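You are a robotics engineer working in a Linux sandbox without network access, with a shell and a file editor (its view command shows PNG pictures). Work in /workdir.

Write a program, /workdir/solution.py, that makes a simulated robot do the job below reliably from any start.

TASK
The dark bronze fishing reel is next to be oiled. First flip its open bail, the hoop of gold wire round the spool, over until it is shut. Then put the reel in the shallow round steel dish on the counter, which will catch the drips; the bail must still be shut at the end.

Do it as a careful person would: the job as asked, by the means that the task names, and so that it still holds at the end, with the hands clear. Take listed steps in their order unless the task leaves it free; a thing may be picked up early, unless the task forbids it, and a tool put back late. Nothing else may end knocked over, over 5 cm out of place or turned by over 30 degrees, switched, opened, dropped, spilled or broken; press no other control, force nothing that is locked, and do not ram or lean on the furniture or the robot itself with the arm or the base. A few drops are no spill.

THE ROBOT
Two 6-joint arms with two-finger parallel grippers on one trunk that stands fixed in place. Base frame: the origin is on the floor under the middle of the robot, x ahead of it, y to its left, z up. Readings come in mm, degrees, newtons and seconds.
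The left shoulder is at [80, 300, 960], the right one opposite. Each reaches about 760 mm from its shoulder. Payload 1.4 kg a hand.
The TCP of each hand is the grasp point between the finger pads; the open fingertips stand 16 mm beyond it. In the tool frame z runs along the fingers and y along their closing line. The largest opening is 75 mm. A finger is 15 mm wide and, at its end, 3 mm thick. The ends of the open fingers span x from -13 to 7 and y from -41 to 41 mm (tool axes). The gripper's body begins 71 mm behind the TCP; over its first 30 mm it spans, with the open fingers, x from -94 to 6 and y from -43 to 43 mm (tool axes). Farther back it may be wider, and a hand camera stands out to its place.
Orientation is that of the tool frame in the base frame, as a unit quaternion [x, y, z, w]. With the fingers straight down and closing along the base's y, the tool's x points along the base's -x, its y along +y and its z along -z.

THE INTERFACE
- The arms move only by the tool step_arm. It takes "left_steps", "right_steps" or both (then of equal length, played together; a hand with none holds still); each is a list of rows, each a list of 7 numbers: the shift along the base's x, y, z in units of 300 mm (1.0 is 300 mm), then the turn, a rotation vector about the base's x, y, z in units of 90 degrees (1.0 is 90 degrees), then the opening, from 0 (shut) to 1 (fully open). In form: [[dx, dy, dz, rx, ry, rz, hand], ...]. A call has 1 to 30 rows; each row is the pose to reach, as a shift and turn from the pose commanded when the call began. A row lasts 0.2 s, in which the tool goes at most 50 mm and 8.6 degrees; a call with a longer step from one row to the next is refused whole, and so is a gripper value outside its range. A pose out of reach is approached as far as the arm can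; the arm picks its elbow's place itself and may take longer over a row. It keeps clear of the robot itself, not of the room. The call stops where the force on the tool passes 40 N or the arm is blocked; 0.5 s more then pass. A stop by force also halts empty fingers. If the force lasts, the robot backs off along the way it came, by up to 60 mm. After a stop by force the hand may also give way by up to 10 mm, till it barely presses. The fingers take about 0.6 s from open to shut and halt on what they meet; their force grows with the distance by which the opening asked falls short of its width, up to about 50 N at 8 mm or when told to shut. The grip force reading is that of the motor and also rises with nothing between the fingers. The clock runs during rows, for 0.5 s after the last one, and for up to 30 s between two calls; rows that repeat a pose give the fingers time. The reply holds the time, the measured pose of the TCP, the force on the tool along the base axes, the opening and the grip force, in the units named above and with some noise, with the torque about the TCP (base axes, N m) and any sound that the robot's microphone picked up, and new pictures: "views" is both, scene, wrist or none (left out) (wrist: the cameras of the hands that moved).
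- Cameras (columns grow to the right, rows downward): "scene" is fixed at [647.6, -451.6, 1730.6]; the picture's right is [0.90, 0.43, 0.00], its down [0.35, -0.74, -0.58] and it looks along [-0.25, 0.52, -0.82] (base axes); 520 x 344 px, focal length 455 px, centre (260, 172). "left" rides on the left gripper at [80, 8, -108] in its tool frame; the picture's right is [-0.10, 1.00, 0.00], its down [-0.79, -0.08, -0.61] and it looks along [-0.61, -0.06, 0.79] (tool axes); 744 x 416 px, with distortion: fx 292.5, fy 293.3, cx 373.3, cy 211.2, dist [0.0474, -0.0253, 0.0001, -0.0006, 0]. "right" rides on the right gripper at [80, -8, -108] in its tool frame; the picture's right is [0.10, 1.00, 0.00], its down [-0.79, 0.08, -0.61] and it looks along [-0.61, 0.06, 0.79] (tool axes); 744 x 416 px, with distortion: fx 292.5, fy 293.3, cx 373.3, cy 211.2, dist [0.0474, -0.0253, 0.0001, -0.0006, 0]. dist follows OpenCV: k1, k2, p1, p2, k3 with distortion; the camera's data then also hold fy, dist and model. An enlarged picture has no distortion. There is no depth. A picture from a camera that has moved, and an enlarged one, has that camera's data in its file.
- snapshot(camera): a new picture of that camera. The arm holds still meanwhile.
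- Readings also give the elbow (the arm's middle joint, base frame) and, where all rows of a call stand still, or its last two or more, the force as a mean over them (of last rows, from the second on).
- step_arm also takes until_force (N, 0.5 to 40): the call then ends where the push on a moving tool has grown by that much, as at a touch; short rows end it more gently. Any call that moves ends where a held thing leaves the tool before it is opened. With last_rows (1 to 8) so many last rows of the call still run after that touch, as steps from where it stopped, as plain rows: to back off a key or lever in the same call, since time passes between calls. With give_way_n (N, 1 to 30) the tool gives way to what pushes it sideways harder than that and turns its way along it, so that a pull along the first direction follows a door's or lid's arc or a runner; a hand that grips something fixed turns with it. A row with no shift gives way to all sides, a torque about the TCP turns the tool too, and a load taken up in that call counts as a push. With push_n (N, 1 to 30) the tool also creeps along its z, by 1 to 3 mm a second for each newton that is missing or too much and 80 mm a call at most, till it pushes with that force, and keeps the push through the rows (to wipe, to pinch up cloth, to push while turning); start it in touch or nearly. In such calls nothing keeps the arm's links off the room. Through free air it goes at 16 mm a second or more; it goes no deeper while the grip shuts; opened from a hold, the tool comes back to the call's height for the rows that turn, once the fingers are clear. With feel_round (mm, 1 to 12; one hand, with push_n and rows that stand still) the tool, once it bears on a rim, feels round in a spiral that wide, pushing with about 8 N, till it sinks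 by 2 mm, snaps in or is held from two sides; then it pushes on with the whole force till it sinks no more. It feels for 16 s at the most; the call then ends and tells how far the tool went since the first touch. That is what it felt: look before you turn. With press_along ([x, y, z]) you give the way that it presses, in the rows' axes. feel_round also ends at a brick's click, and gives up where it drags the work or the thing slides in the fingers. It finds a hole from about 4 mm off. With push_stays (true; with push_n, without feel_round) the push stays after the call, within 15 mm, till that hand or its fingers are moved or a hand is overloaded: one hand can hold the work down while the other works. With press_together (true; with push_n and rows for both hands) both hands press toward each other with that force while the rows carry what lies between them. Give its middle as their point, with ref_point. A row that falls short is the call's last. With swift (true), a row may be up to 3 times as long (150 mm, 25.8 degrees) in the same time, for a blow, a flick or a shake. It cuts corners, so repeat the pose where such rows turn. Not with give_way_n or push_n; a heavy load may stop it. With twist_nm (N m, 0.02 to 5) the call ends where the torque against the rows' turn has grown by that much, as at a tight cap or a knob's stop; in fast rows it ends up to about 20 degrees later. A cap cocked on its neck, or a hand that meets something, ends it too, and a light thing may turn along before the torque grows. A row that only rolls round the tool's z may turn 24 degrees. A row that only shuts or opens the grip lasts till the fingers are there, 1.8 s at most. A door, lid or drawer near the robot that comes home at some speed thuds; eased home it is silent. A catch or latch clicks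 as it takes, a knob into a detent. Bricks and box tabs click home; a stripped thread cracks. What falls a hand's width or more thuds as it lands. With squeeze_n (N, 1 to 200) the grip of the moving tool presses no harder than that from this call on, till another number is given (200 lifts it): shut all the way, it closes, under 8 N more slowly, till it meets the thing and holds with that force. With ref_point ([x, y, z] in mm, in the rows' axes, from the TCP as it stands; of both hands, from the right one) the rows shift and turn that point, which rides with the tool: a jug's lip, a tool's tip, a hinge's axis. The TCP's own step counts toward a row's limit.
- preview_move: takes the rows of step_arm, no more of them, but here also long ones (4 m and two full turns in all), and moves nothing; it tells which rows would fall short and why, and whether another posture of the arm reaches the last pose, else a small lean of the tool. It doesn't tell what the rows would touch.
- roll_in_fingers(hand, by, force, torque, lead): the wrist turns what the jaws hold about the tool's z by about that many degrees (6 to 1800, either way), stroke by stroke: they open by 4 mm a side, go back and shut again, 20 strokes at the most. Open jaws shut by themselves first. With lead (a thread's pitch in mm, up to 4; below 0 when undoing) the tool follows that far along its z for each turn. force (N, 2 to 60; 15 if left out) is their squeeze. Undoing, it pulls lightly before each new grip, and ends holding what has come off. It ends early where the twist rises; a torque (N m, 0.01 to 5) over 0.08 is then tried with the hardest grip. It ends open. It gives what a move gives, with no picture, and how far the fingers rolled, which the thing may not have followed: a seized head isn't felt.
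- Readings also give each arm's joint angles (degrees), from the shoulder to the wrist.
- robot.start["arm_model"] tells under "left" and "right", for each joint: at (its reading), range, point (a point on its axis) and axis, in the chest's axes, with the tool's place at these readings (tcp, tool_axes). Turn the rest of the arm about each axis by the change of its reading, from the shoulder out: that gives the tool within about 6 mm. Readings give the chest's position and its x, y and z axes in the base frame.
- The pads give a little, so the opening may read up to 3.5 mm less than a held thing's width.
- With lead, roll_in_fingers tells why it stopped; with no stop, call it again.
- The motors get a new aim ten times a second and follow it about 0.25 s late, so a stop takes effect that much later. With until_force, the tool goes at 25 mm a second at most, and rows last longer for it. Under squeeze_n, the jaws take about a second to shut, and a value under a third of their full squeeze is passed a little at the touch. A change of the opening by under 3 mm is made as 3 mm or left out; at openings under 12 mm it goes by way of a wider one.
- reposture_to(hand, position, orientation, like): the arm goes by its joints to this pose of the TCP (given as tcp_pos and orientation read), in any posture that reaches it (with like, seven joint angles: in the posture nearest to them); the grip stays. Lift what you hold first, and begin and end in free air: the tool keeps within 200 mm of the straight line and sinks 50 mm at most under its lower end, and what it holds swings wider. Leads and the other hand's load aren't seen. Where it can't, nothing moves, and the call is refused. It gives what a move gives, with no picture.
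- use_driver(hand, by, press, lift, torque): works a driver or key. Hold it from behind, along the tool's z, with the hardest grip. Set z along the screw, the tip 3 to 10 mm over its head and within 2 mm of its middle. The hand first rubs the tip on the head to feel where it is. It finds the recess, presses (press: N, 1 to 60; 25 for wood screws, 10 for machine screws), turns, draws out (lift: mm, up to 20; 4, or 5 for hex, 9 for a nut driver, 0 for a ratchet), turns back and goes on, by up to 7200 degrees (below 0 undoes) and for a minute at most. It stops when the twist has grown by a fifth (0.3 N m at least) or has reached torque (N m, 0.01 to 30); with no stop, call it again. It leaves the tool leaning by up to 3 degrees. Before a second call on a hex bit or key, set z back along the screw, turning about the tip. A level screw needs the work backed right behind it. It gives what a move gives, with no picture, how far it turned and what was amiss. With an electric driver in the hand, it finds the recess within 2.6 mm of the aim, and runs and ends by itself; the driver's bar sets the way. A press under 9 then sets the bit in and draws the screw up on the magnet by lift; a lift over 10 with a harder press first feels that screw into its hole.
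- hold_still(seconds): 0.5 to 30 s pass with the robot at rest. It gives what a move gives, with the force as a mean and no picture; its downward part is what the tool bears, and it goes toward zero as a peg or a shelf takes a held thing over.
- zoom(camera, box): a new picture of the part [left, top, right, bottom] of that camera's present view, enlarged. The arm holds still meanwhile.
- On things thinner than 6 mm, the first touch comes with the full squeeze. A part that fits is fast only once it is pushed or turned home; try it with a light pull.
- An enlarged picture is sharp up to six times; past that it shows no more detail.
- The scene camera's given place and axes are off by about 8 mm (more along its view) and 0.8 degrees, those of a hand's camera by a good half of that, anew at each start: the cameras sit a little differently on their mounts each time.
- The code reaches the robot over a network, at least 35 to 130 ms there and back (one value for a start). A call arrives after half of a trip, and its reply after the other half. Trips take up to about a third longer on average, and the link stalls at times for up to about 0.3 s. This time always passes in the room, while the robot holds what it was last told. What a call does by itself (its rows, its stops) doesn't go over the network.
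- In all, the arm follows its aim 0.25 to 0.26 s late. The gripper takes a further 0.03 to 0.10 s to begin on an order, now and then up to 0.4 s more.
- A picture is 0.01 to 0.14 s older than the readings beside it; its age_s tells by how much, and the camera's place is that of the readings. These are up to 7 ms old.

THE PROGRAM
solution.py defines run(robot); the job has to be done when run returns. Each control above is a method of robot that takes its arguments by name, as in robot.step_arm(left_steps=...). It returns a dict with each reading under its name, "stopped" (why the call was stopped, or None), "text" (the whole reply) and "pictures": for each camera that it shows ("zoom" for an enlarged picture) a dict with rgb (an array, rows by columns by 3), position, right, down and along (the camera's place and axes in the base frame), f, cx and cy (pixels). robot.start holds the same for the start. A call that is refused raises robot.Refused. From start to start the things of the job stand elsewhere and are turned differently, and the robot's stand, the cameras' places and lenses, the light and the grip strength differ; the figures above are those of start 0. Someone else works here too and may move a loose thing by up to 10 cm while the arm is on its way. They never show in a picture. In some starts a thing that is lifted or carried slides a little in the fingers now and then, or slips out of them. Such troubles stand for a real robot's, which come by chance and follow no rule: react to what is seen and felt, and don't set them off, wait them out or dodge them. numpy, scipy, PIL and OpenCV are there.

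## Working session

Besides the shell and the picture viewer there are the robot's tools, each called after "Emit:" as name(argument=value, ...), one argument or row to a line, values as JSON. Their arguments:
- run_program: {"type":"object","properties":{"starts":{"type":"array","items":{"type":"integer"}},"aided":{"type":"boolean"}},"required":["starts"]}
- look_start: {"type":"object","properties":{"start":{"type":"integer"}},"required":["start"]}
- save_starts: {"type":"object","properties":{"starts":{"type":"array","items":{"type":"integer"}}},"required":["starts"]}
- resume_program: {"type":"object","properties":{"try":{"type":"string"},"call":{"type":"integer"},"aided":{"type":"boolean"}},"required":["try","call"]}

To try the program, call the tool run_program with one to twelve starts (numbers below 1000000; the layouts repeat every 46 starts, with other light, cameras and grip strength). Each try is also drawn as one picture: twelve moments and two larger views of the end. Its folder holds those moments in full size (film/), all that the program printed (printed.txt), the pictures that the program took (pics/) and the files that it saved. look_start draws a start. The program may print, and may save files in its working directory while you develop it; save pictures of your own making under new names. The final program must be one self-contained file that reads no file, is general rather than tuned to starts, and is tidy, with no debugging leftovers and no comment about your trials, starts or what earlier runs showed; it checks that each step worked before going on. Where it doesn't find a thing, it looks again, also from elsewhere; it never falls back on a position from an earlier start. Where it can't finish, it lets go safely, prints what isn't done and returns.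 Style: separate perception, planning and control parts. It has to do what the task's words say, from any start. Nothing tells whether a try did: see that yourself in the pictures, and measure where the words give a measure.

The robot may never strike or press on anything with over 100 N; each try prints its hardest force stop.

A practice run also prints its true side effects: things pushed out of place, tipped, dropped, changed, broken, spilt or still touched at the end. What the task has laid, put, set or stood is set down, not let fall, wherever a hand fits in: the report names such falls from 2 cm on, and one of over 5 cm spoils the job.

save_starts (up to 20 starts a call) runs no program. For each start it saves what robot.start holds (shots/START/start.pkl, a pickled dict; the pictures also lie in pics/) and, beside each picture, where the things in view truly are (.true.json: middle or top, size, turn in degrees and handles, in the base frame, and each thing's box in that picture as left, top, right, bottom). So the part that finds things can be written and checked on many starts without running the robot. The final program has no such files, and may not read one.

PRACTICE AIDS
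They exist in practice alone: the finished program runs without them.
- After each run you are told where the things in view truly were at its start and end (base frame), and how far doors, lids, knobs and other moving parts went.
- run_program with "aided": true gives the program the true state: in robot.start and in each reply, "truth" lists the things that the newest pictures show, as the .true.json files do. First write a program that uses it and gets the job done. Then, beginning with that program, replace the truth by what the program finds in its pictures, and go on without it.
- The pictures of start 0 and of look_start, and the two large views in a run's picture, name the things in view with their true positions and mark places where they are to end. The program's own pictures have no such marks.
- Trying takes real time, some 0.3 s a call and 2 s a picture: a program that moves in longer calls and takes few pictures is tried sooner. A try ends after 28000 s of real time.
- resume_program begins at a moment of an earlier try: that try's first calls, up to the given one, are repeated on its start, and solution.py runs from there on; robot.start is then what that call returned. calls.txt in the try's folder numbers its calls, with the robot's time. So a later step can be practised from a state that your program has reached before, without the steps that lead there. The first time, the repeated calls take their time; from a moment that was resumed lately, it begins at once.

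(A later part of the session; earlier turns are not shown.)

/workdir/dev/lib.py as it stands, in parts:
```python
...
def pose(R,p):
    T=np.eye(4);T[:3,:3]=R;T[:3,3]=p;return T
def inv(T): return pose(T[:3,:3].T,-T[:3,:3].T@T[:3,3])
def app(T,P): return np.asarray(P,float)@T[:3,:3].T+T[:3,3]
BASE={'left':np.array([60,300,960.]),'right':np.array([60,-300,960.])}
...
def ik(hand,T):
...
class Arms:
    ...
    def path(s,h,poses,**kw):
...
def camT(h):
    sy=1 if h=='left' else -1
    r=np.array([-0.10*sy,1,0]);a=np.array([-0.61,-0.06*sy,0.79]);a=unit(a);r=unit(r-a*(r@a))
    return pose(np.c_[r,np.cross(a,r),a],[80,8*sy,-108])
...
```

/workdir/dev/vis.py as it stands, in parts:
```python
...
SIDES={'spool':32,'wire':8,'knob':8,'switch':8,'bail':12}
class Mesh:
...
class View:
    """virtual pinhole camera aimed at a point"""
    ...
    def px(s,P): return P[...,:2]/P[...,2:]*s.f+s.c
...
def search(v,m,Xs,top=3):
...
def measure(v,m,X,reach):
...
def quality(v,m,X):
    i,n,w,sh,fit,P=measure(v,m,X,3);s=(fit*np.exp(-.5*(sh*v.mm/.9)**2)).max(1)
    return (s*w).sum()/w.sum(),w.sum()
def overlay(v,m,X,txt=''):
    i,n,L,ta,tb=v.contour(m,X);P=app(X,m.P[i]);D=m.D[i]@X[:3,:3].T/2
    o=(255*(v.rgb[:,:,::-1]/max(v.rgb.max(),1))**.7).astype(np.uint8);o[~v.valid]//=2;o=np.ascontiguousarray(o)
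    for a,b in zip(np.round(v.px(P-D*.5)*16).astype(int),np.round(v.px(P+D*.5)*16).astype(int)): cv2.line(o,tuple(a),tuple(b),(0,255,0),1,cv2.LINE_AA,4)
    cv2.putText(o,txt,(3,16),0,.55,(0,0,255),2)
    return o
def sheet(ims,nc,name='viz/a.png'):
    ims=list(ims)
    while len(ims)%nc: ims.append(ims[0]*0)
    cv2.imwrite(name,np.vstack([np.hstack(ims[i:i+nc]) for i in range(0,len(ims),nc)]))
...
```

View /workdir/viz/a.png

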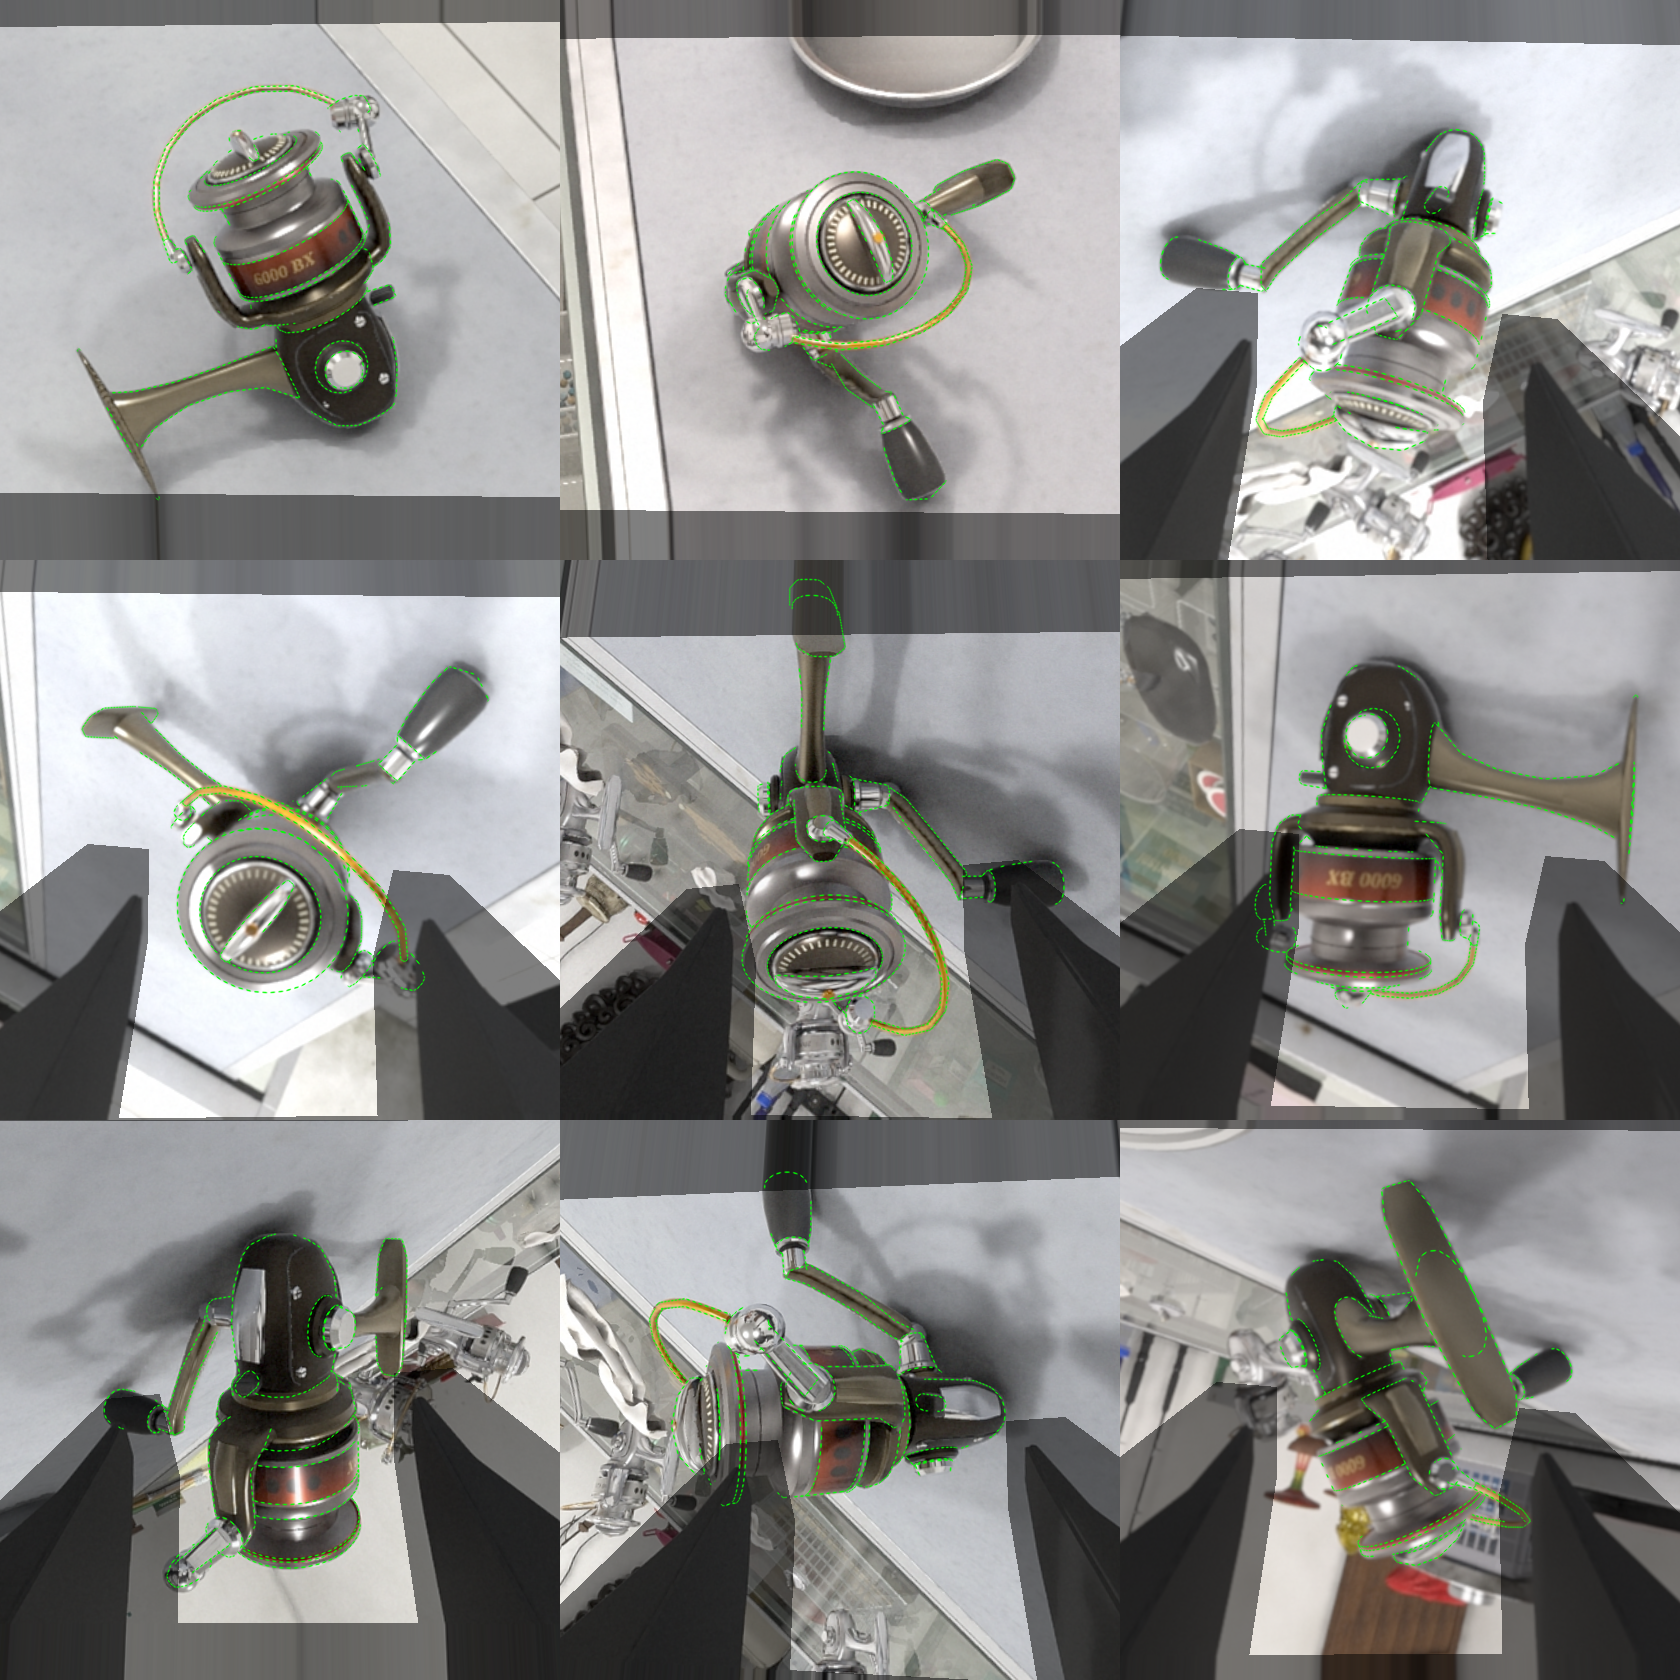

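```bash
cd /workdir; cat > dev/model0.py <<'E'
BLACK,BRONZE,STEEL,RED,GOLD,CHROME,KNOB=range(1,8)
SHAPE=[
('body','z',3,[(0.7,0,-68.5,4.9,2,BLACK),(1.1,0,-66.1,10.4,7.7,BLACK),(2.9,0,-62.4,14.2,11.1,BLACK),(3.8,0,-51.9,20,13.4,BLACK),(3.5,0,-40.2,23.6,13.5,BLACK),(4,0,-28.1,22.5,14,BLACK),(2.6,0,-15.2,18.2,13.7,BLACK)]),
('body','y',2,[(5.6,13,-36.6,11.5,11.5,BLACK),(5.6,18.8,-36.6,9,9,BLACK),(5.6,19,-36.6,7.6,7.6,CHROME),(5.6,24,-36.6,6.5,6.5,CHROME)]),
('stem','x',2.4,[(25.5,0,-32.8,6.7,12.3,BRONZE),(36,0,-26.4,5.5,7.3,BRONZE),(50.2,0,-22.4,4.4,5.4,BRONZE),(67.2,0,-19.4,4.3,5.4,BRONZE),(84,0,-17.8,5.9,8.5,BRONZE),(93.5,0,-18,7,13.6,BRONZE)]),
('foot','z',3,[(95.8,0,-53.2,0.6,4.4,BRONZE),(95.3,0,-44.7,1.2,7.3,BRONZE),(95,0,-17.5,2.4,8.2,BRONZE),(95.4,0,10,1.2,7.1,BRONZE),(95.7,0,17.3,0.6,4,BRONZE)]),
('switch','x',2,[(-28.4,3.2,-22.6,2.8,2.8,BLACK),(-18.8,0,-22.1,3,3,BLACK)]),
('crank','y',2,[(5.6,-37.3,-36.6,4.8,4.8,CHROME),(5.6,-20.2,-36.6,7.5,7.5,BLACK),(5.6,-18.6,-36.6,9.5,9.5,BLACK),(5.6,-13,-36.6,11,11,BLACK)]),
('crank','z',2.4,[(6,-36.2,-39.1,3.6,3,BRONZE),(4.5,-41.3,-29,3.8,3.8,BRONZE),(1,-51,-10.3,4.3,3.5,BRONZE),(-2.5,-60.4,11.8,4.3,3.4,BRONZE),(-3.9,-60,20.7,3.5,1.5,BRONZE)]),
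('grip','y',2,[(-3.4,-103.8,17.3,4,4,BLACK),(-3.4,-100.7,17.3,8.9,8.9,BLACK),(-3.4,-92.5,17.3,9.7,9.7,BLACK),(-3.4,-80,17.3,8.3,8.3,BLACK),(-3.4,-72.3,17.3,6.6,6.6,CHROME),(-3.4,-70,17.3,4.3,4.3,CHROME),(-3.4,-61,17.3,4.6,4.6,CHROME)]),
('rotor','z',2,[(0,0,-15,20,20,BRONZE),(0,0,-11,20,20,BRONZE),(0,0,-7.9,25.9,25.9,BRONZE),(0,0,-3.2,26.9,26.9,BRONZE),(0,0,4.6,19.7,19.7,BRONZE)]),
('rotor','z',3,[(24.6,0,-7,7,9.2,BRONZE),(30.6,0,-3,5.2,10.7,BRONZE),(35.9,0,4.6,3.1,8.6,BRONZE),(35.7,0,26.7,2.7,8.6,BRONZE),(35.7,0,36.4,2.2,3.6,BRONZE)]),
('rotor','z',3,[(-24.6,0,-7,7,9.2,BRONZE),(-30.6,0,-3,5.2,10.7,BRONZE),(-35.9,0,4.6,3.1,8.6,BRONZE),(-35.7,0,26.7,2.7,8.6,BRONZE),(-35.7,0,36.4,2.2,3.6,BRONZE)]),
('spool','z',2,[(0,0,5,28,28,STEEL),(0,0,6.6,28,28,RED),(0,0,22.1,28,28,STEEL),(0,0,28.8,28,28,STEEL),(0,0,33.8,19,19,STEEL),(0,0,45,19,19,STEEL),(0,0,46.9,28.3,28.3,RED),(0,0,48.6,28.4,28.4,STEEL),(0,0,50.8,28.8,28.8,STEEL),(0,0,53.7,22.2,22.2,STEEL),(0,0,53.9,20.2,20.2,KNOB),(0,0,57.2,15,15,KNOB),(0,0,59,5,5,KNOB)]),
('knob','y',2,[(0,-17,58.5,1.5,1.7,CHROME),(0,-10.7,61.4,2.8,3.4,CHROME),(0,0,62.6,3.2,3.9,CHROME),(0,10.7,61.4,2.8,3.4,CHROME),(0,17,58.5,1.5,1.7,CHROME)]),
('bail','x',2,[(40.8,0,0,5,5,CHROME),(43.8,0,0,5,5,CHROME)]),
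('bail','x',2,[(-43.9,0,0,7,7,CHROME),(-40.7,0,0,7,7,CHROME)]),
('bail','z',2,[(-43,0,0,1.5,5,CHROME),(-50,0,23.6,1.7,4.5,CHROME)]),
('bail','x',2,[(-55.1,0,24.4,3.1,3.1,CHROME),(-51.8,0,24.4,5.5,5.5,CHROME),(-46.1,0,24.4,5.8,5.8,CHROME),(-39,0,24.4,5.4,5.4,CHROME)]),
('wire','t',2,[(43.7,0,3,2.2,2.2,CHROME),(44,0,11.9,1.2,1.2,GOLD),(41.6,0,25.4,1.1,1.1,GOLD),(35.2,0,38.2,1.1,1.1,GOLD),(24.7,0,48.7,1.1,1.1,GOLD),(11.1,0,55.1,1.1,1.1,GOLD),(-3.2,0,57,1.1,1.1,GOLD),(-18.5,0,54.3,1.1,1.1,GOLD),(-33.1,0,45,1.1,1.1,GOLD),(-43.5,0,30,1.1,1.1,GOLD)]),
]
E
sed -i 's/rot(.x.,a-76.6)/rot("x",a-76.2)/; s/^TONE=.*/TONE=np.array([[0,0,0],[-1.3,.08,.08],[-.9,.18,.32],[-.5,.1,.1],[-.9,.8,.25],[-.4,.7,1.6],[-.15,.05,.1],[-.8,.15,.22]])/' dev/vis.py
cat > dev/err.py <<'E'
import sys;sys.path.insert(0,'dev')
from vis import *
res=pickle.load(open('dev/fit1.pkl','rb'))
for k,(Q,p,hide,W) in enumerate(res):
    h=None if k in(0,18) else 'left' if (k<10 or 18<k<29) else 'right'
    if not h: continue
    T=pose(np.c_[p['right'],p['down'],p['along']],p['position'])@inv(camT(h));Tt=Q@inv(W)@T
    q=ik(h,T);qt=ik(h,Tt)
    print(k,h[0],np.round(q),'dp',Tt[:3,3]-T[:3,3],'tool',(Tt[:3,3]-T[:3,3])@T[:3,:3],'dr',Ro.from_matrix(Tt[:3,:3]@T[:3,:3].T).as_rotvec(degrees=True),'dq',qt-q if qt is not None else None)
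ims=[];rows=[]
for h in BASE:
  acc=[]
  for s in range(48):
    d=pickle.load(open(f'shots/{s}/start.pkl','rb'));p=d['pictures'][h]
    T=pose(Ro.from_quat(d[h+'_orientation']).as_matrix(),d[h+'_tcp_pos']);C=inv(T)@pose(np.c_[p['right'],p['down'],p['along']],p['position'])
    rows.append(np.r_[C[:3,3],C[:3,2]*100,p['f'],p['cx'],p['cy'],p['dist'][0]*100])
    if s<4: print(h,rows[-1])
    v=View(p,app(T,[0,0,-20]),75,300);
    if s<9:
        o=np.ascontiguousarray((255*(v.rgb[:,:,::-1]/255)**.6).astype(np.uint8))
        for P in ([4,37.5,16],[4,-37.5,16],[-10,37.5,16],[-10,-37.5,16]): cv2.circle(o,tuple(np.round(v.px(app(inv(v.T)@T,P))).astype(int)),2,(0,0,255),-1)
        ims.append(o)
  print(np.mean(rows[-48:],0),np.std(rows[-48:],0))
sheet(ims,6)
E
python3 dev/err.py
```

```text
1 l [-5. 25. 81. 67. 58. 75.] dp [ 5.3  0.9 -4.9] tool [4.  5.8 1.8] dr [-0.6  3.3  0.2] dq [ 0.5  4.  -4.4  4.   0.9  0.4]
2 l [-36. -21. 140.  -1.  -4.  26.] dp [ 10.6   7.6 -17.1] tool [16.8  4.9 12.5] dr [ 2.7  3.2 -0.7] dq [ 3.1  4.2 -1.8  1.7  3.1  2.3]
3 l [-20.  19.  72.  71.  27.  71.] dp [ 1.4  2.3 -8.7] tool [ 6.6 -0.   6.3] dr [ 1.4  3.5 -0.5] dq [ 0.4  4.  -4.4  4.6  0.1  1. ]
4 l [-33.   6.  90.  52.   1.  17.] dp [  5.5   9.2 -11.7] tool [9.4 8.5 9.6] dr [ 2.3  3.5 -0.2] dq [ 1.8  3.5 -2.8  3.5  0.9  1.7]
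5 l [-30.  -8. 113.  33.  -2. -73.] dp [  4.   11.6 -18. ] tool [-7.  16.4 12.5] dr [ 2.3  3.7 -0.6] dq [ 2.5  2.9 -0.9  2.2  1.8  2.6]
6 l [-39.  21.  68.  74.  -5.  86.] dp [  3.3   7.3 -12.5] tool [ 7.2 -5.1 11.9] dr [ 2.5  3.1 -0.1] dq [ 1.2  3.  -2.3  3.1  0.3  1.2]
7 l [-50.  23.  70.  72. -24.  60.] dp [  8.6   8.9 -11.1] tool [ 8.1 -0.1 14.5] dr [ 3.3  3.  -0. ] dq [ 1.8  3.3 -2.7  3.1  0.5  1.9]
8 l [-21.  26.  62.  79.  13. -72.] dp [ -0.7  10.1 -11.2] tool [-8.6  9.9  7.4] dr [ 1.3  3.8 -0.6] dq [ 1.4  3.  -2.4  3.9  0.5  2. ]
9 l [ -29.   25.   60.   83.   -1. -108.] dp [ -1.5  13.4 -12.2] tool [-13.5   6.4  10.4] dr [ 1.8  3.8 -0.5] dq [ 1.8  2.  -1.   3.1  0.6  2.2]
10 r [ 41.  -3. 122.   3.  -3.   3.] dp [-2.4 -8.5 -8.7] tool [11.  -5.4 -1.9] dr [-2.5 -1.4  0.1] dq [ 0.2 -0.8  2.3 -0.8  1.6 -2.3]
11 r [ 27.   1. 136. -22. -39. -75.] dp [ 8.2 -4.  -1.5] tool [ 8.7 -3.3 -0.2] dr [-1.6 -1.2  0.3] dq [-1.   1.1 -1.6  2.1 -0.3 -3. ]
12 r [48. 17. 80. 51. 16. 72.] dp [-11.2  -1.   -6.7] tool [10.6 -7.7 -0.8] dr [-3.1 -1.   1.1] dq [ 2.  -0.6  1.7  0.3  2.8 -0.7]
13 r [42. 24. 67. 58. -1.  2.] dp [-3.4 -7.8 -3.5] tool [ 8.3 -3.9 -1. ] dr [-2.5 -1.3  1.1] dq [ 0.5 -1.5  2.7 -0.6  2.  -1.9]
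14 r [ 36.  20.  74.  55. -19. -66.] dp [ 6.6 -5.1 -0.4] tool [ 6.7 -4.8 -1.2] dr [-2.  -1.1  1.3] dq [-0.5  1.2 -1.9  1.9  1.  -2.9]
15 r [ 34.  31.  56.  72. -10.  95.] dp [-10.8   4.   -2.1] tool [ 8.7 -7.7  1.2] dr [-2.6 -0.9  1.5] dq [ 2.  -0.3 -0.1  1.3  2.7 -0.5]
16 r [ 60.  36.  55.  71.  30. -69.] dp [3.7 0.9 6.2] tool [ 3.  -5.9 -3.1] dr [-2.3 -0.9  1.7] dq [ 0.1  1.2 -2.6  1.8  1.3 -2.5]
17 r [ 50.  30.  57.  71.   8. -90.] dp [6.  1.7 3.7] tool [ 3.6 -6.1 -1. ] dr [-2.1 -0.8  1.8] dq [-0.   2.3 -4.3  2.7  1.1 -2.5]
19 l [-8. 30. 75. 52. 56. 74.] dp [ -1.  -11.   -8.3] tool [ 1.1 -2.5 13.5] dr [ 3.2 -2.4 -2. ] dq [-2.3  0.1  0.5 -0.9 -3.3  2. ]
20 l [-32.  -3. 126.  -4.   0.  27.] dp [ 4.7 -7.1 -7.8] tool [ 1.2 -4.5 10.6] dr [ 5.8 -0.9 -0.7] dq [-2.3  3.3 -2.6  1.7 -4.1  3.8]
21 l [-33.  -2. 144. -33. -10. -75.] dp [11.3  1.  -9.9] tool [-3.   7.5 12.8] dr [ 6.  -0.4 -0.1] dq [ 0.1  2.7 -3.   2.1 -1.6  5.1]
22 l [-21.  28.  63.  64.  26.  81.] dp [-2.5 -8.7 -9.5] tool [-3.6 -3.8 12. ] dr [ 4.  -1.6 -3.4] dq [-2.3  0.8  0.3  0.2 -3.4  3. ]
23 l [-31.  25.  66.  57.   2.  19.] dp [ 3.2 -7.5 -7.3] tool [-3.1 -3.6  9.9] dr [ 5.2 -0.5 -3.4] dq [-2.   3.9 -4.6  3.1 -3.3  3.5]
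24 l [-28.   9.  96.  34.  -1. -71.] dp [  7.6   0.2 -11.2] tool [-2.5  3.4 12.9] dr [ 5.3 -0.4 -2.8] dq [-0.5  3.4 -3.4  2.  -2.2  4.9]
25 l [-35.  29.  58.  69.  -2. 103.] dp [ -3.   -5.4 -10.5] tool [-7.2 -1.9  9.6] dr [ 4.5 -0.6 -4.2] dq [-1.5  0.5  1.7 -0.4 -2.7  4. ]
26 l [-46.  30.  64.  64. -24.  80.] dp [ 0.9 -4.3 -8.1] tool [-5.8 -0.7  7.2] dr [ 5.5 -0.1 -3.7] dq [-1.1  1.5  0.4  0.1 -2.6  4.4]
27 l [-20.  36.  49.  76.  15. -86.] dp [  3.5  -1.  -14.3] tool [-4.1  1.6 14.1] dr [ 3.6 -0.5 -4.3] dq [-0.7  4.4 -5.6  3.1 -2.2  4.7]
28 l [-55.  44.  53.  78. -47. 109.] dp [ 1.5 -2.7 -5.5] tool [-3.4  3.8  3.7] dr [ 6.   1.  -3.5] dq [-0.3  0.9  0.7  0.2 -2.3  5. ]
29 r [ 42.   5. 135. -29.  19.  77.] dp [  1.6  -1.2 -10. ] tool [ 1.5 -9.1  4.4] dr [-0.5  2.8 -2. ] dq [ 0.3  1.  -1.4  3.6  1.5  2.3]
30 r [ 35.   5. 115.   1.  -2. -14.] dp [ -1.6  -6.6 -11.3] tool [13.  -1.5  1.3] dr [-0.9  2.4 -2.3] dq [-0.2  0.7  0.   1.7  1.4  1.7]
31 r [ 17.  15. 110.   4. -48. -74.] dp [  3.   -5.8 -12.3] tool [12.6  5.7  0.9] dr [-0.4  4.3 -1.8] dq [-0.7  1.9 -1.5  2.3  0.3  2. ]
32 r [36. 17. 85. 38.  6. 75.] dp [-0.5 -2.4 -7.6] tool [ 0.5 -6.3  4.9] dr [-1.6  2.3 -2.6] dq [ 0.4  1.7 -2.2  3.6  1.8  2.3]
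33 r [ 37.  34.  53.  61.   2. -15.] dp [-3.8 -7.  -6.7] tool [10.2 -0.5  1.9] dr [-2.1  1.3 -2.8] dq [ 0.2  0.6 -0.1  2.   2.3  2.2]
34 r [ 28.  34.  54.  64. -23. -75.] dp [-0.5 -9.  -7.1] tool [10.4  4.8  0.8] dr [-1.8  2.5 -2.5] dq [-0.5  1.6 -2.1  2.9  1.3  1.8]
35 r [ 27.  32.  58.  64. -13. 103.] dp [ 0.2 -0.3 -5. ] tool [-1.8 -1.8  4.3] dr [-2.4  2.8 -2.1] dq [ 0.6  3.2 -5.7  5.6  1.9  2.2]
36 r [ 51.  40.  48.  69.  26. -79.] dp [ 2.7 -9.8 -2. ] tool [8.6 4.6 3.3] dr [-1.2  0.3 -1.7] dq [-0.7  0.5 -0.6  1.5  0.9  0.8]
37 r [ 41.  42.  39.  77.   5. -98.] dp [ 2.7 -9.8 -4.5] tool [8.  7.  3.2] dr [-1.5  1.4 -2. ] dq [-0.8  2.5 -4.   3.7  0.7  1.1]
left [  79.8    8.  -108.5  -60.9   -6.    79.1  292.5  373.3  211.2    4.7]
left [  80.1    8.2 -108.4  -60.8   -6.3   79.2  292.5  373.3  211.2    4.7]
left [  80.3    7.8 -108.8  -60.9   -6.    79.1  292.5  373.3  211.2    4.7]
left [  80.     7.3 -108.   -61.1   -5.7   79.   292.5  373.3  211.2    4.7]
[  79.8    7.9 -108.2  -60.9   -5.9   79.1  292.5  373.3  211.2    4.7] [0.4 0.3 0.3 0.1 0.1 0.1 0.  0.  0.  0. ]
right [  80.2   -7.1 -107.2  -61.     5.9   79.   292.5  373.3  211.2    4.7]
right [  80.6   -8.2 -107.2  -60.7    5.7   79.2  292.5  373.3  211.2    4.7]
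right [  79.9   -8.4 -107.5  -61.     6.    79.1  292.5  373.3  211.2    4.7]
right [  79.7   -8.4 -107.5  -60.9    6.1   79.1  292.5  373.3  211.2    4.7]
[  80.    -7.7 -107.3  -60.9    6.    79.1  292.5  373.3  211.2    4.7] [0.4 0.4 0.2 0.1 0.1 0.1 0.  0.  0.  0. ]
```

View /workdir/viz/a.png

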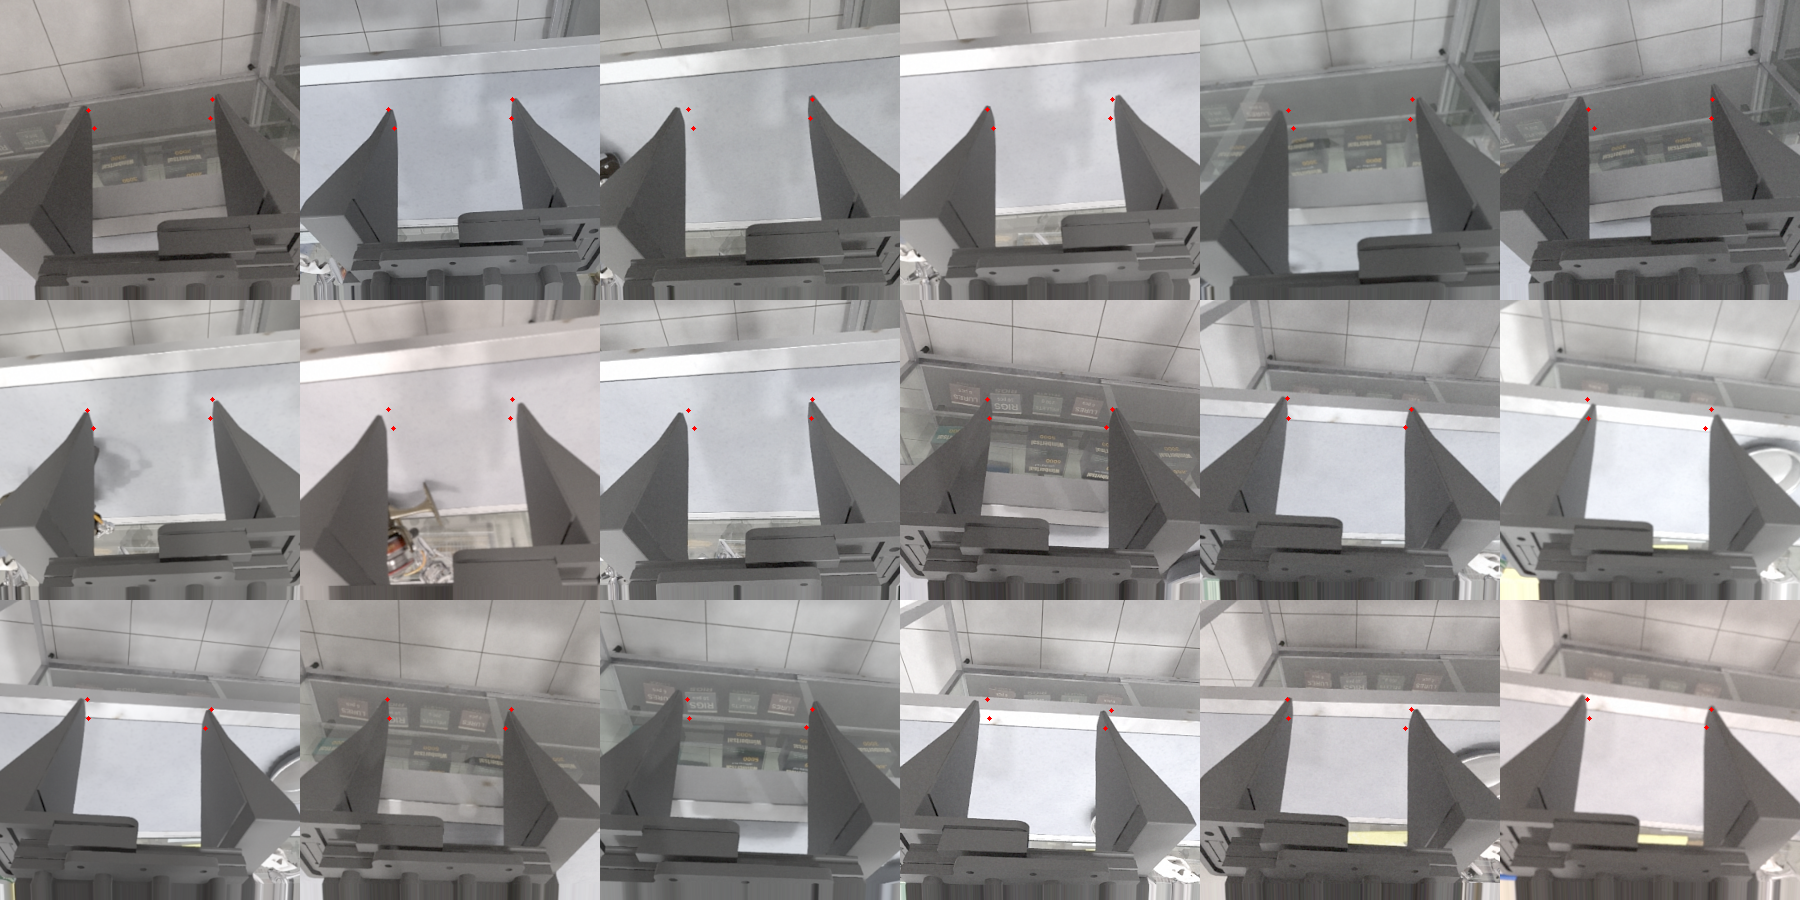

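```bash
cd /workdir; cat > dev/fing.py <<'E'
import sys;sys.path.insert(0,'dev')
from vis import *
import vis,copy
# z, x_back, x_front, thickness
F0=np.array([[16,-9,3,2.2],[13,-12,4.5,3],[0,-22,5,5],[-12,-32,5.5,7.5],[-25,-42,6,11],[-40,-55,6.5,15.5],[-55,-74,7,20.5],[-63,-94,7,23]],float)
class FM(Mesh):
    def __init__(s,F,opening=75):
        sh=[('finger','z',0,[(sg,opening/2,*r,1) for r in F]) for sg in (1,-1)]
        old=vis.loft
        def lf(axis,power,rows,n):
            r=np.array([[(xf,sg*o,z),(xf,sg*(o+t),z),(xb,sg*(o+t),z),(xb,sg*o,z)][::-int(sg)] for sg,o,z,xb,xf,t,_ in rows])
            return np.concatenate([np.tile(r[0].mean(0),(1,4,1)),r,np.tile(r[-1].mean(0),(1,4,1))])
        vis.loft=lf;vis.SIDES['finger']=4
        sh=[(a,b,c,[tuple(r)+() for r in rows]) for a,b,c,rows in sh]
        Mesh.__init__(s,sh,0);vis.loft=old;s.M[:]=1;s.mark[:]=False
if __name__=='__main__':
    views=[];X0=[]
    body=np.array([[x,y,z] for x in(-94,8) for y in(-66,66) for z in(-60,-100)],float)
    for h in BASE:
      for s in range(48):
        d=pickle.load(open(f'shots/{s}/start.pkl','rb'));p=d['pictures'][h]
        if d[h+'_tcp_pos'][2]<1000: continue
        T=pose(np.c_[p['right'],p['down'],p['along']],p['position'])@inv(camT(h))
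        v=View(p,app(T,[0,0,-20]),90,330,[app(T,body)]);views.append(v);X0.append(inv(v.T)@T);v.o=d[h+'_opening'];v.h=h
    print(len(views),np.std([v.o for v in views]))
    G=pickle.load(open('runs/007_start41/grip.pkl','rb'));ng=len(G)
    def step(v,m,X,Xp,sg,free=False):
        i,n,w,sh,fit,P=measure(v,m,X,np.ceil(2.5*sg)+1)
        g=np.c_[n,-(n*P[:,:2]).sum(1)/P[:,2]]*v.f/P[:,2:];c=X[:3,3] if free else np.zeros(3);J=np.c_[np.cross(P-c,g),g]
        p=fit**3*np.exp(-.5*(sh/sg)**2);W=w*p.sum(1)/(p.sum(1)+.08)/sg**2/5;e=(p*sh).sum(1)/(p.sum(1)+1e-9)
        Pr=np.diag([1/np.radians(.3)**2]*3+[1/4.**2]*3)*(.01 if free else 1);D=Xp@inv(X);e0=np.r_[Ro.from_matrix(D[:3,:3]).as_rotvec(),app(D,c)-c]
        return i,g,J,W,e,J.T@(J*W[:,None])+Pr,J.T@(W*e)+Pr@e0,c
    F=F0.copy();Xs=[x.copy() for x in X0]
    for T,p in G:
        v=View(p,app(T,[-20,0,-30]),90,330,[app(T,body-[0,0,8])]);views.append(v);X0.append(inv(v.T)@T)
        Xs.append(search(v,FM(F),[X0[-1]],1)[0][1])
    idx=[(j,k) for j in range(len(F)) for k in (1,2,3)]+[(0,0)]
    for it,sg in enumerate([10,8,6,5,4,3,3,2,2,2,1.5,1.5,1.5,1,1,1,1,1,1,1]):
        m=FM(F);dV=[]
        for j,k in idx:
            F2=F.copy();F2[j,k]+=1;dV.append(FM(F2).V-m.V)
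        dV=np.stack(dV,-1);H=np.eye(len(idx))*.5;b=np.array([F0[j]-F[j] for j in idx])*.5
        for k,v in enumerate(views):
            free=k>=len(views)-ng
            for rep in range(2):
                i,g,J,W,e,A,a,c=step(v,m,Xs[k],X0[k],sg,free)
                if rep==0:
                    x=np.linalg.solve(A,a);R=Ro.from_rotvec(x[:3]).as_matrix();Xs[k]=pose(R,c+x[3:]-R@c)@Xs[k]
            dP=dV[m.E[i,0]]*(1-m.t[i,:,None])+dV[m.E[i,1]]*m.t[i,:,None];Jm=np.einsum('ia,ian->in',g@Xs[k][:3,:3],dP)
            B=Jm.T@(J*W[:,None]);Ai=np.linalg.inv(A);H+=Jm.T@(Jm*W[:,None])-B@Ai@B.T;b+=Jm.T@(W*e)-B@Ai@a
        if it>3:
            for j,dx in zip(idx,np.clip(np.linalg.solve(H,b),-1,1)): F[j]+=dx
    print(F)
    np.set_printoptions(precision=2)
    for h in BASE:
        D=np.array([np.r_[Ro.from_matrix((X@inv(Xp))[:3,:3]).as_rotvec(degrees=True),(X@inv(Xp))[:3,3],X[:3,3]-Xp[:3,3],quality(v,m,X)[0]] for v,X,Xp in list(zip(views,Xs,X0))[:-ng] if v.h==h])
        print(h,D.mean(0),D.std(0),D[:,-1].min(),np.abs(D).max(0))
    sheet([overlay(views[k],m,Xs[k]) for k in list(range(0,50,5))+list(range(-ng,0))],5)
E
time python3 dev/fing.py
```

```text
56 0.06468132241526628
[[ 15.7  -6.9   2.7   3.2]
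 [ 13.   -9.9   5.2   1.7]
 [  0.  -20.7   5.4   3.9]
 [-12.  -28.4   4.9   6.5]
 [-25.  -37.1   5.4  11.3]
 [-40.  -51.8   5.7  17.3]
 [-55.  -74.8   8.7  19.9]
 [-63.  -94.1   9.4  19.4]]
left [ 0.04  0.06 -0.   -0.37 -1.41 -3.64 -0.22 -1.5  -3.64  0.91] [0.16 0.11 0.18 2.72 2.42 5.1  2.87 2.65 5.11 0.03] 0.8229449813223224 [ 0.44  0.37  0.43  7.59  6.21 13.08  7.9   7.2  13.08  0.95]
right [-0.03  0.01  0.1   0.36 -0.17 -2.78  0.4  -0.09 -2.77  0.92] [0.11 0.11 0.16 2.86 2.39 5.08 3.03 2.46 5.08 0.02] 0.8550469615853556 [ 0.23  0.28  0.43  6.65  6.35 10.45  6.81  6.25 10.39  0.95]
real	0m27.086s
user	0m23.989s
sys	0m1.500s
```

View /workdir/viz/a.png

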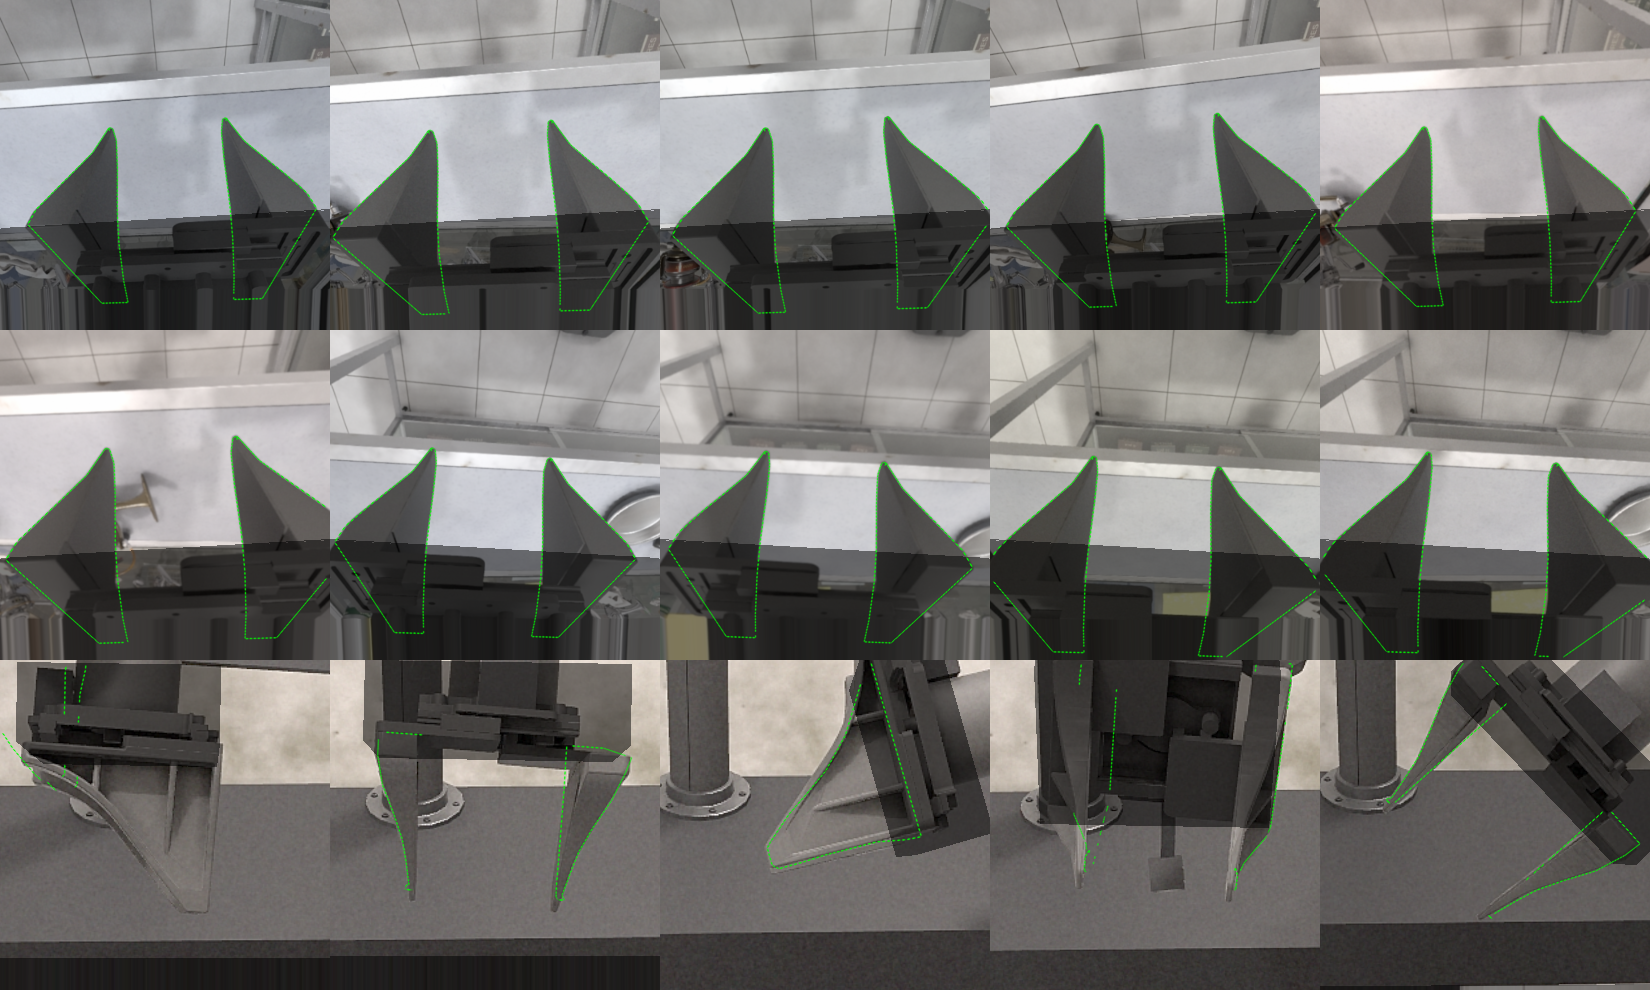

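```bash
cd /workdir; python3 - <<'E'
s=open('dev/fing.py').read()
s=s.replace("F0=np.array([[16,-9,3,2.2],[13,-12,4.5,3],[0,-22,5,5],[-12,-32,5.5,7.5],[-25,-42,6,11],[-40,-55,6.5,15.5],[-55,-74,7,20.5],[-63,-94,7,23]],float)",
"F0=np.array([[16,-9,3,3,0.3],[13,-12,4.5,3.3,.3],[0,-22,5,5.5,.7],[-12,-32,5.5,8,1.2],[-25,-42,6,12.5,2],[-40,-55,6.5,18,2.7],[-55,-74,7,23,3.5],[-63,-94,7,24,4]],float)")
s=s.replace("[(xf,sg*o,z),(xf,sg*(o+t),z),(xb,sg*(o+t),z),(xb,sg*o,z)][::-int(sg)] for sg,o,z,xb,xf,t,_ in rows","[(xf,sg*(o+u),z),(xf,sg*(o+t),z),(xb,sg*(o+t),z),(xb,sg*(o+u),z)][::-int(sg)] for sg,o,z,xb,xf,t,u,_ in rows")
s=s.replace("for k in (1,2,3)]","for k in (1,2,3,4)]").replace("G=pickle.load(open('runs/007_start41/grip.pkl','rb'));ng=len(G)","G=[];ng=0")
s=s.replace("[:-ng]","").replace("H=np.eye(len(idx))*.5;b=np.array([F0[j]-F[j] for j in idx])*.5","H=np.eye(len(idx))*1.;b=np.array([F0[j]-F[j] for j in idx])*1.")
s=s.replace("    sheet([overlay(views[k],m,Xs[k]) for k in list(range(0,50,5))+list(range(-ng,0))],5)","""    import json
    ims=[];X=None
    for n,o in(('000',75),('033',0)):
        p=json.load(open(f'runs/008_start52/pics/{n}_left.json'));p={k:np.array(x) if isinstance(x,list) else x for k,x in p.items()};p['rgb']=cv2.imread(f'runs/008_start52/pics/{n}_left.png')[:,:,::-1]
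        T=pose(np.c_[p['right'],p['down'],p['along']],p['position'])@inv(camT('left'))
        v=View(p,app(T,[0,0,-20]),70,600,[app(T,body)]);Xp=inv(v.T)@T;m=FM(F,o)
        if X is None:
            X=Xp
            for sg in [15,10,8,6,5,4,3,3,2,2,2,1.5,1.5,1.5]:
                i,g,J,W,e,A,a,c=step(v,m,X,Xp,sg);x=np.linalg.solve(A,a);X=pose(Ro.from_rotvec(x[:3]).as_matrix(),x[3:])@X
        ims.append(overlay(v,m,X))
    sheet(ims,2)""")
open('dev/fing.py','w').write(s)
E
time python3 dev/fing.py
```

```text
56 0.06468132241526628
[[ 16.8  -7.8   3.9   3.2   0.9]
 [ 13.  -11.3   4.6   3.6   0.9]
 [  0.  -21.4   4.5   6.    0.8]
 [-12.  -32.1   5.    7.8   1.5]
 [-25.  -42.3   5.4  12.8   1.9]
 [-40.  -55.    4.8  20.    2.8]
 [-55.  -74.    8.5  21.7   3.5]
 [-63.  -94.    8.6  21.7   4. ]]
left [ 0.05  0.06  0.03 -0.42 -1.13 -1.07 -0.27 -1.24 -1.07  0.91] [0.16 0.11 0.18 2.8  2.53 5.27 2.96 2.76 5.28 0.03] 0.8218463358364609 [ 0.45  0.37  0.43  7.95  6.18 10.87  8.2   7.15 10.87  0.95]
right [-0.03  0.    0.06  0.43  0.15 -0.17  0.45  0.23 -0.17  0.92] [0.1  0.11 0.16 2.96 2.52 5.25 3.13 2.57 5.25 0.02] 0.8580941854767459 [0.25 0.28 0.42 7.08 6.92 9.46 7.12 6.85 9.5  0.95]
real	0m26.993s
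user	0m22.099s
sys	0m1.310s
```

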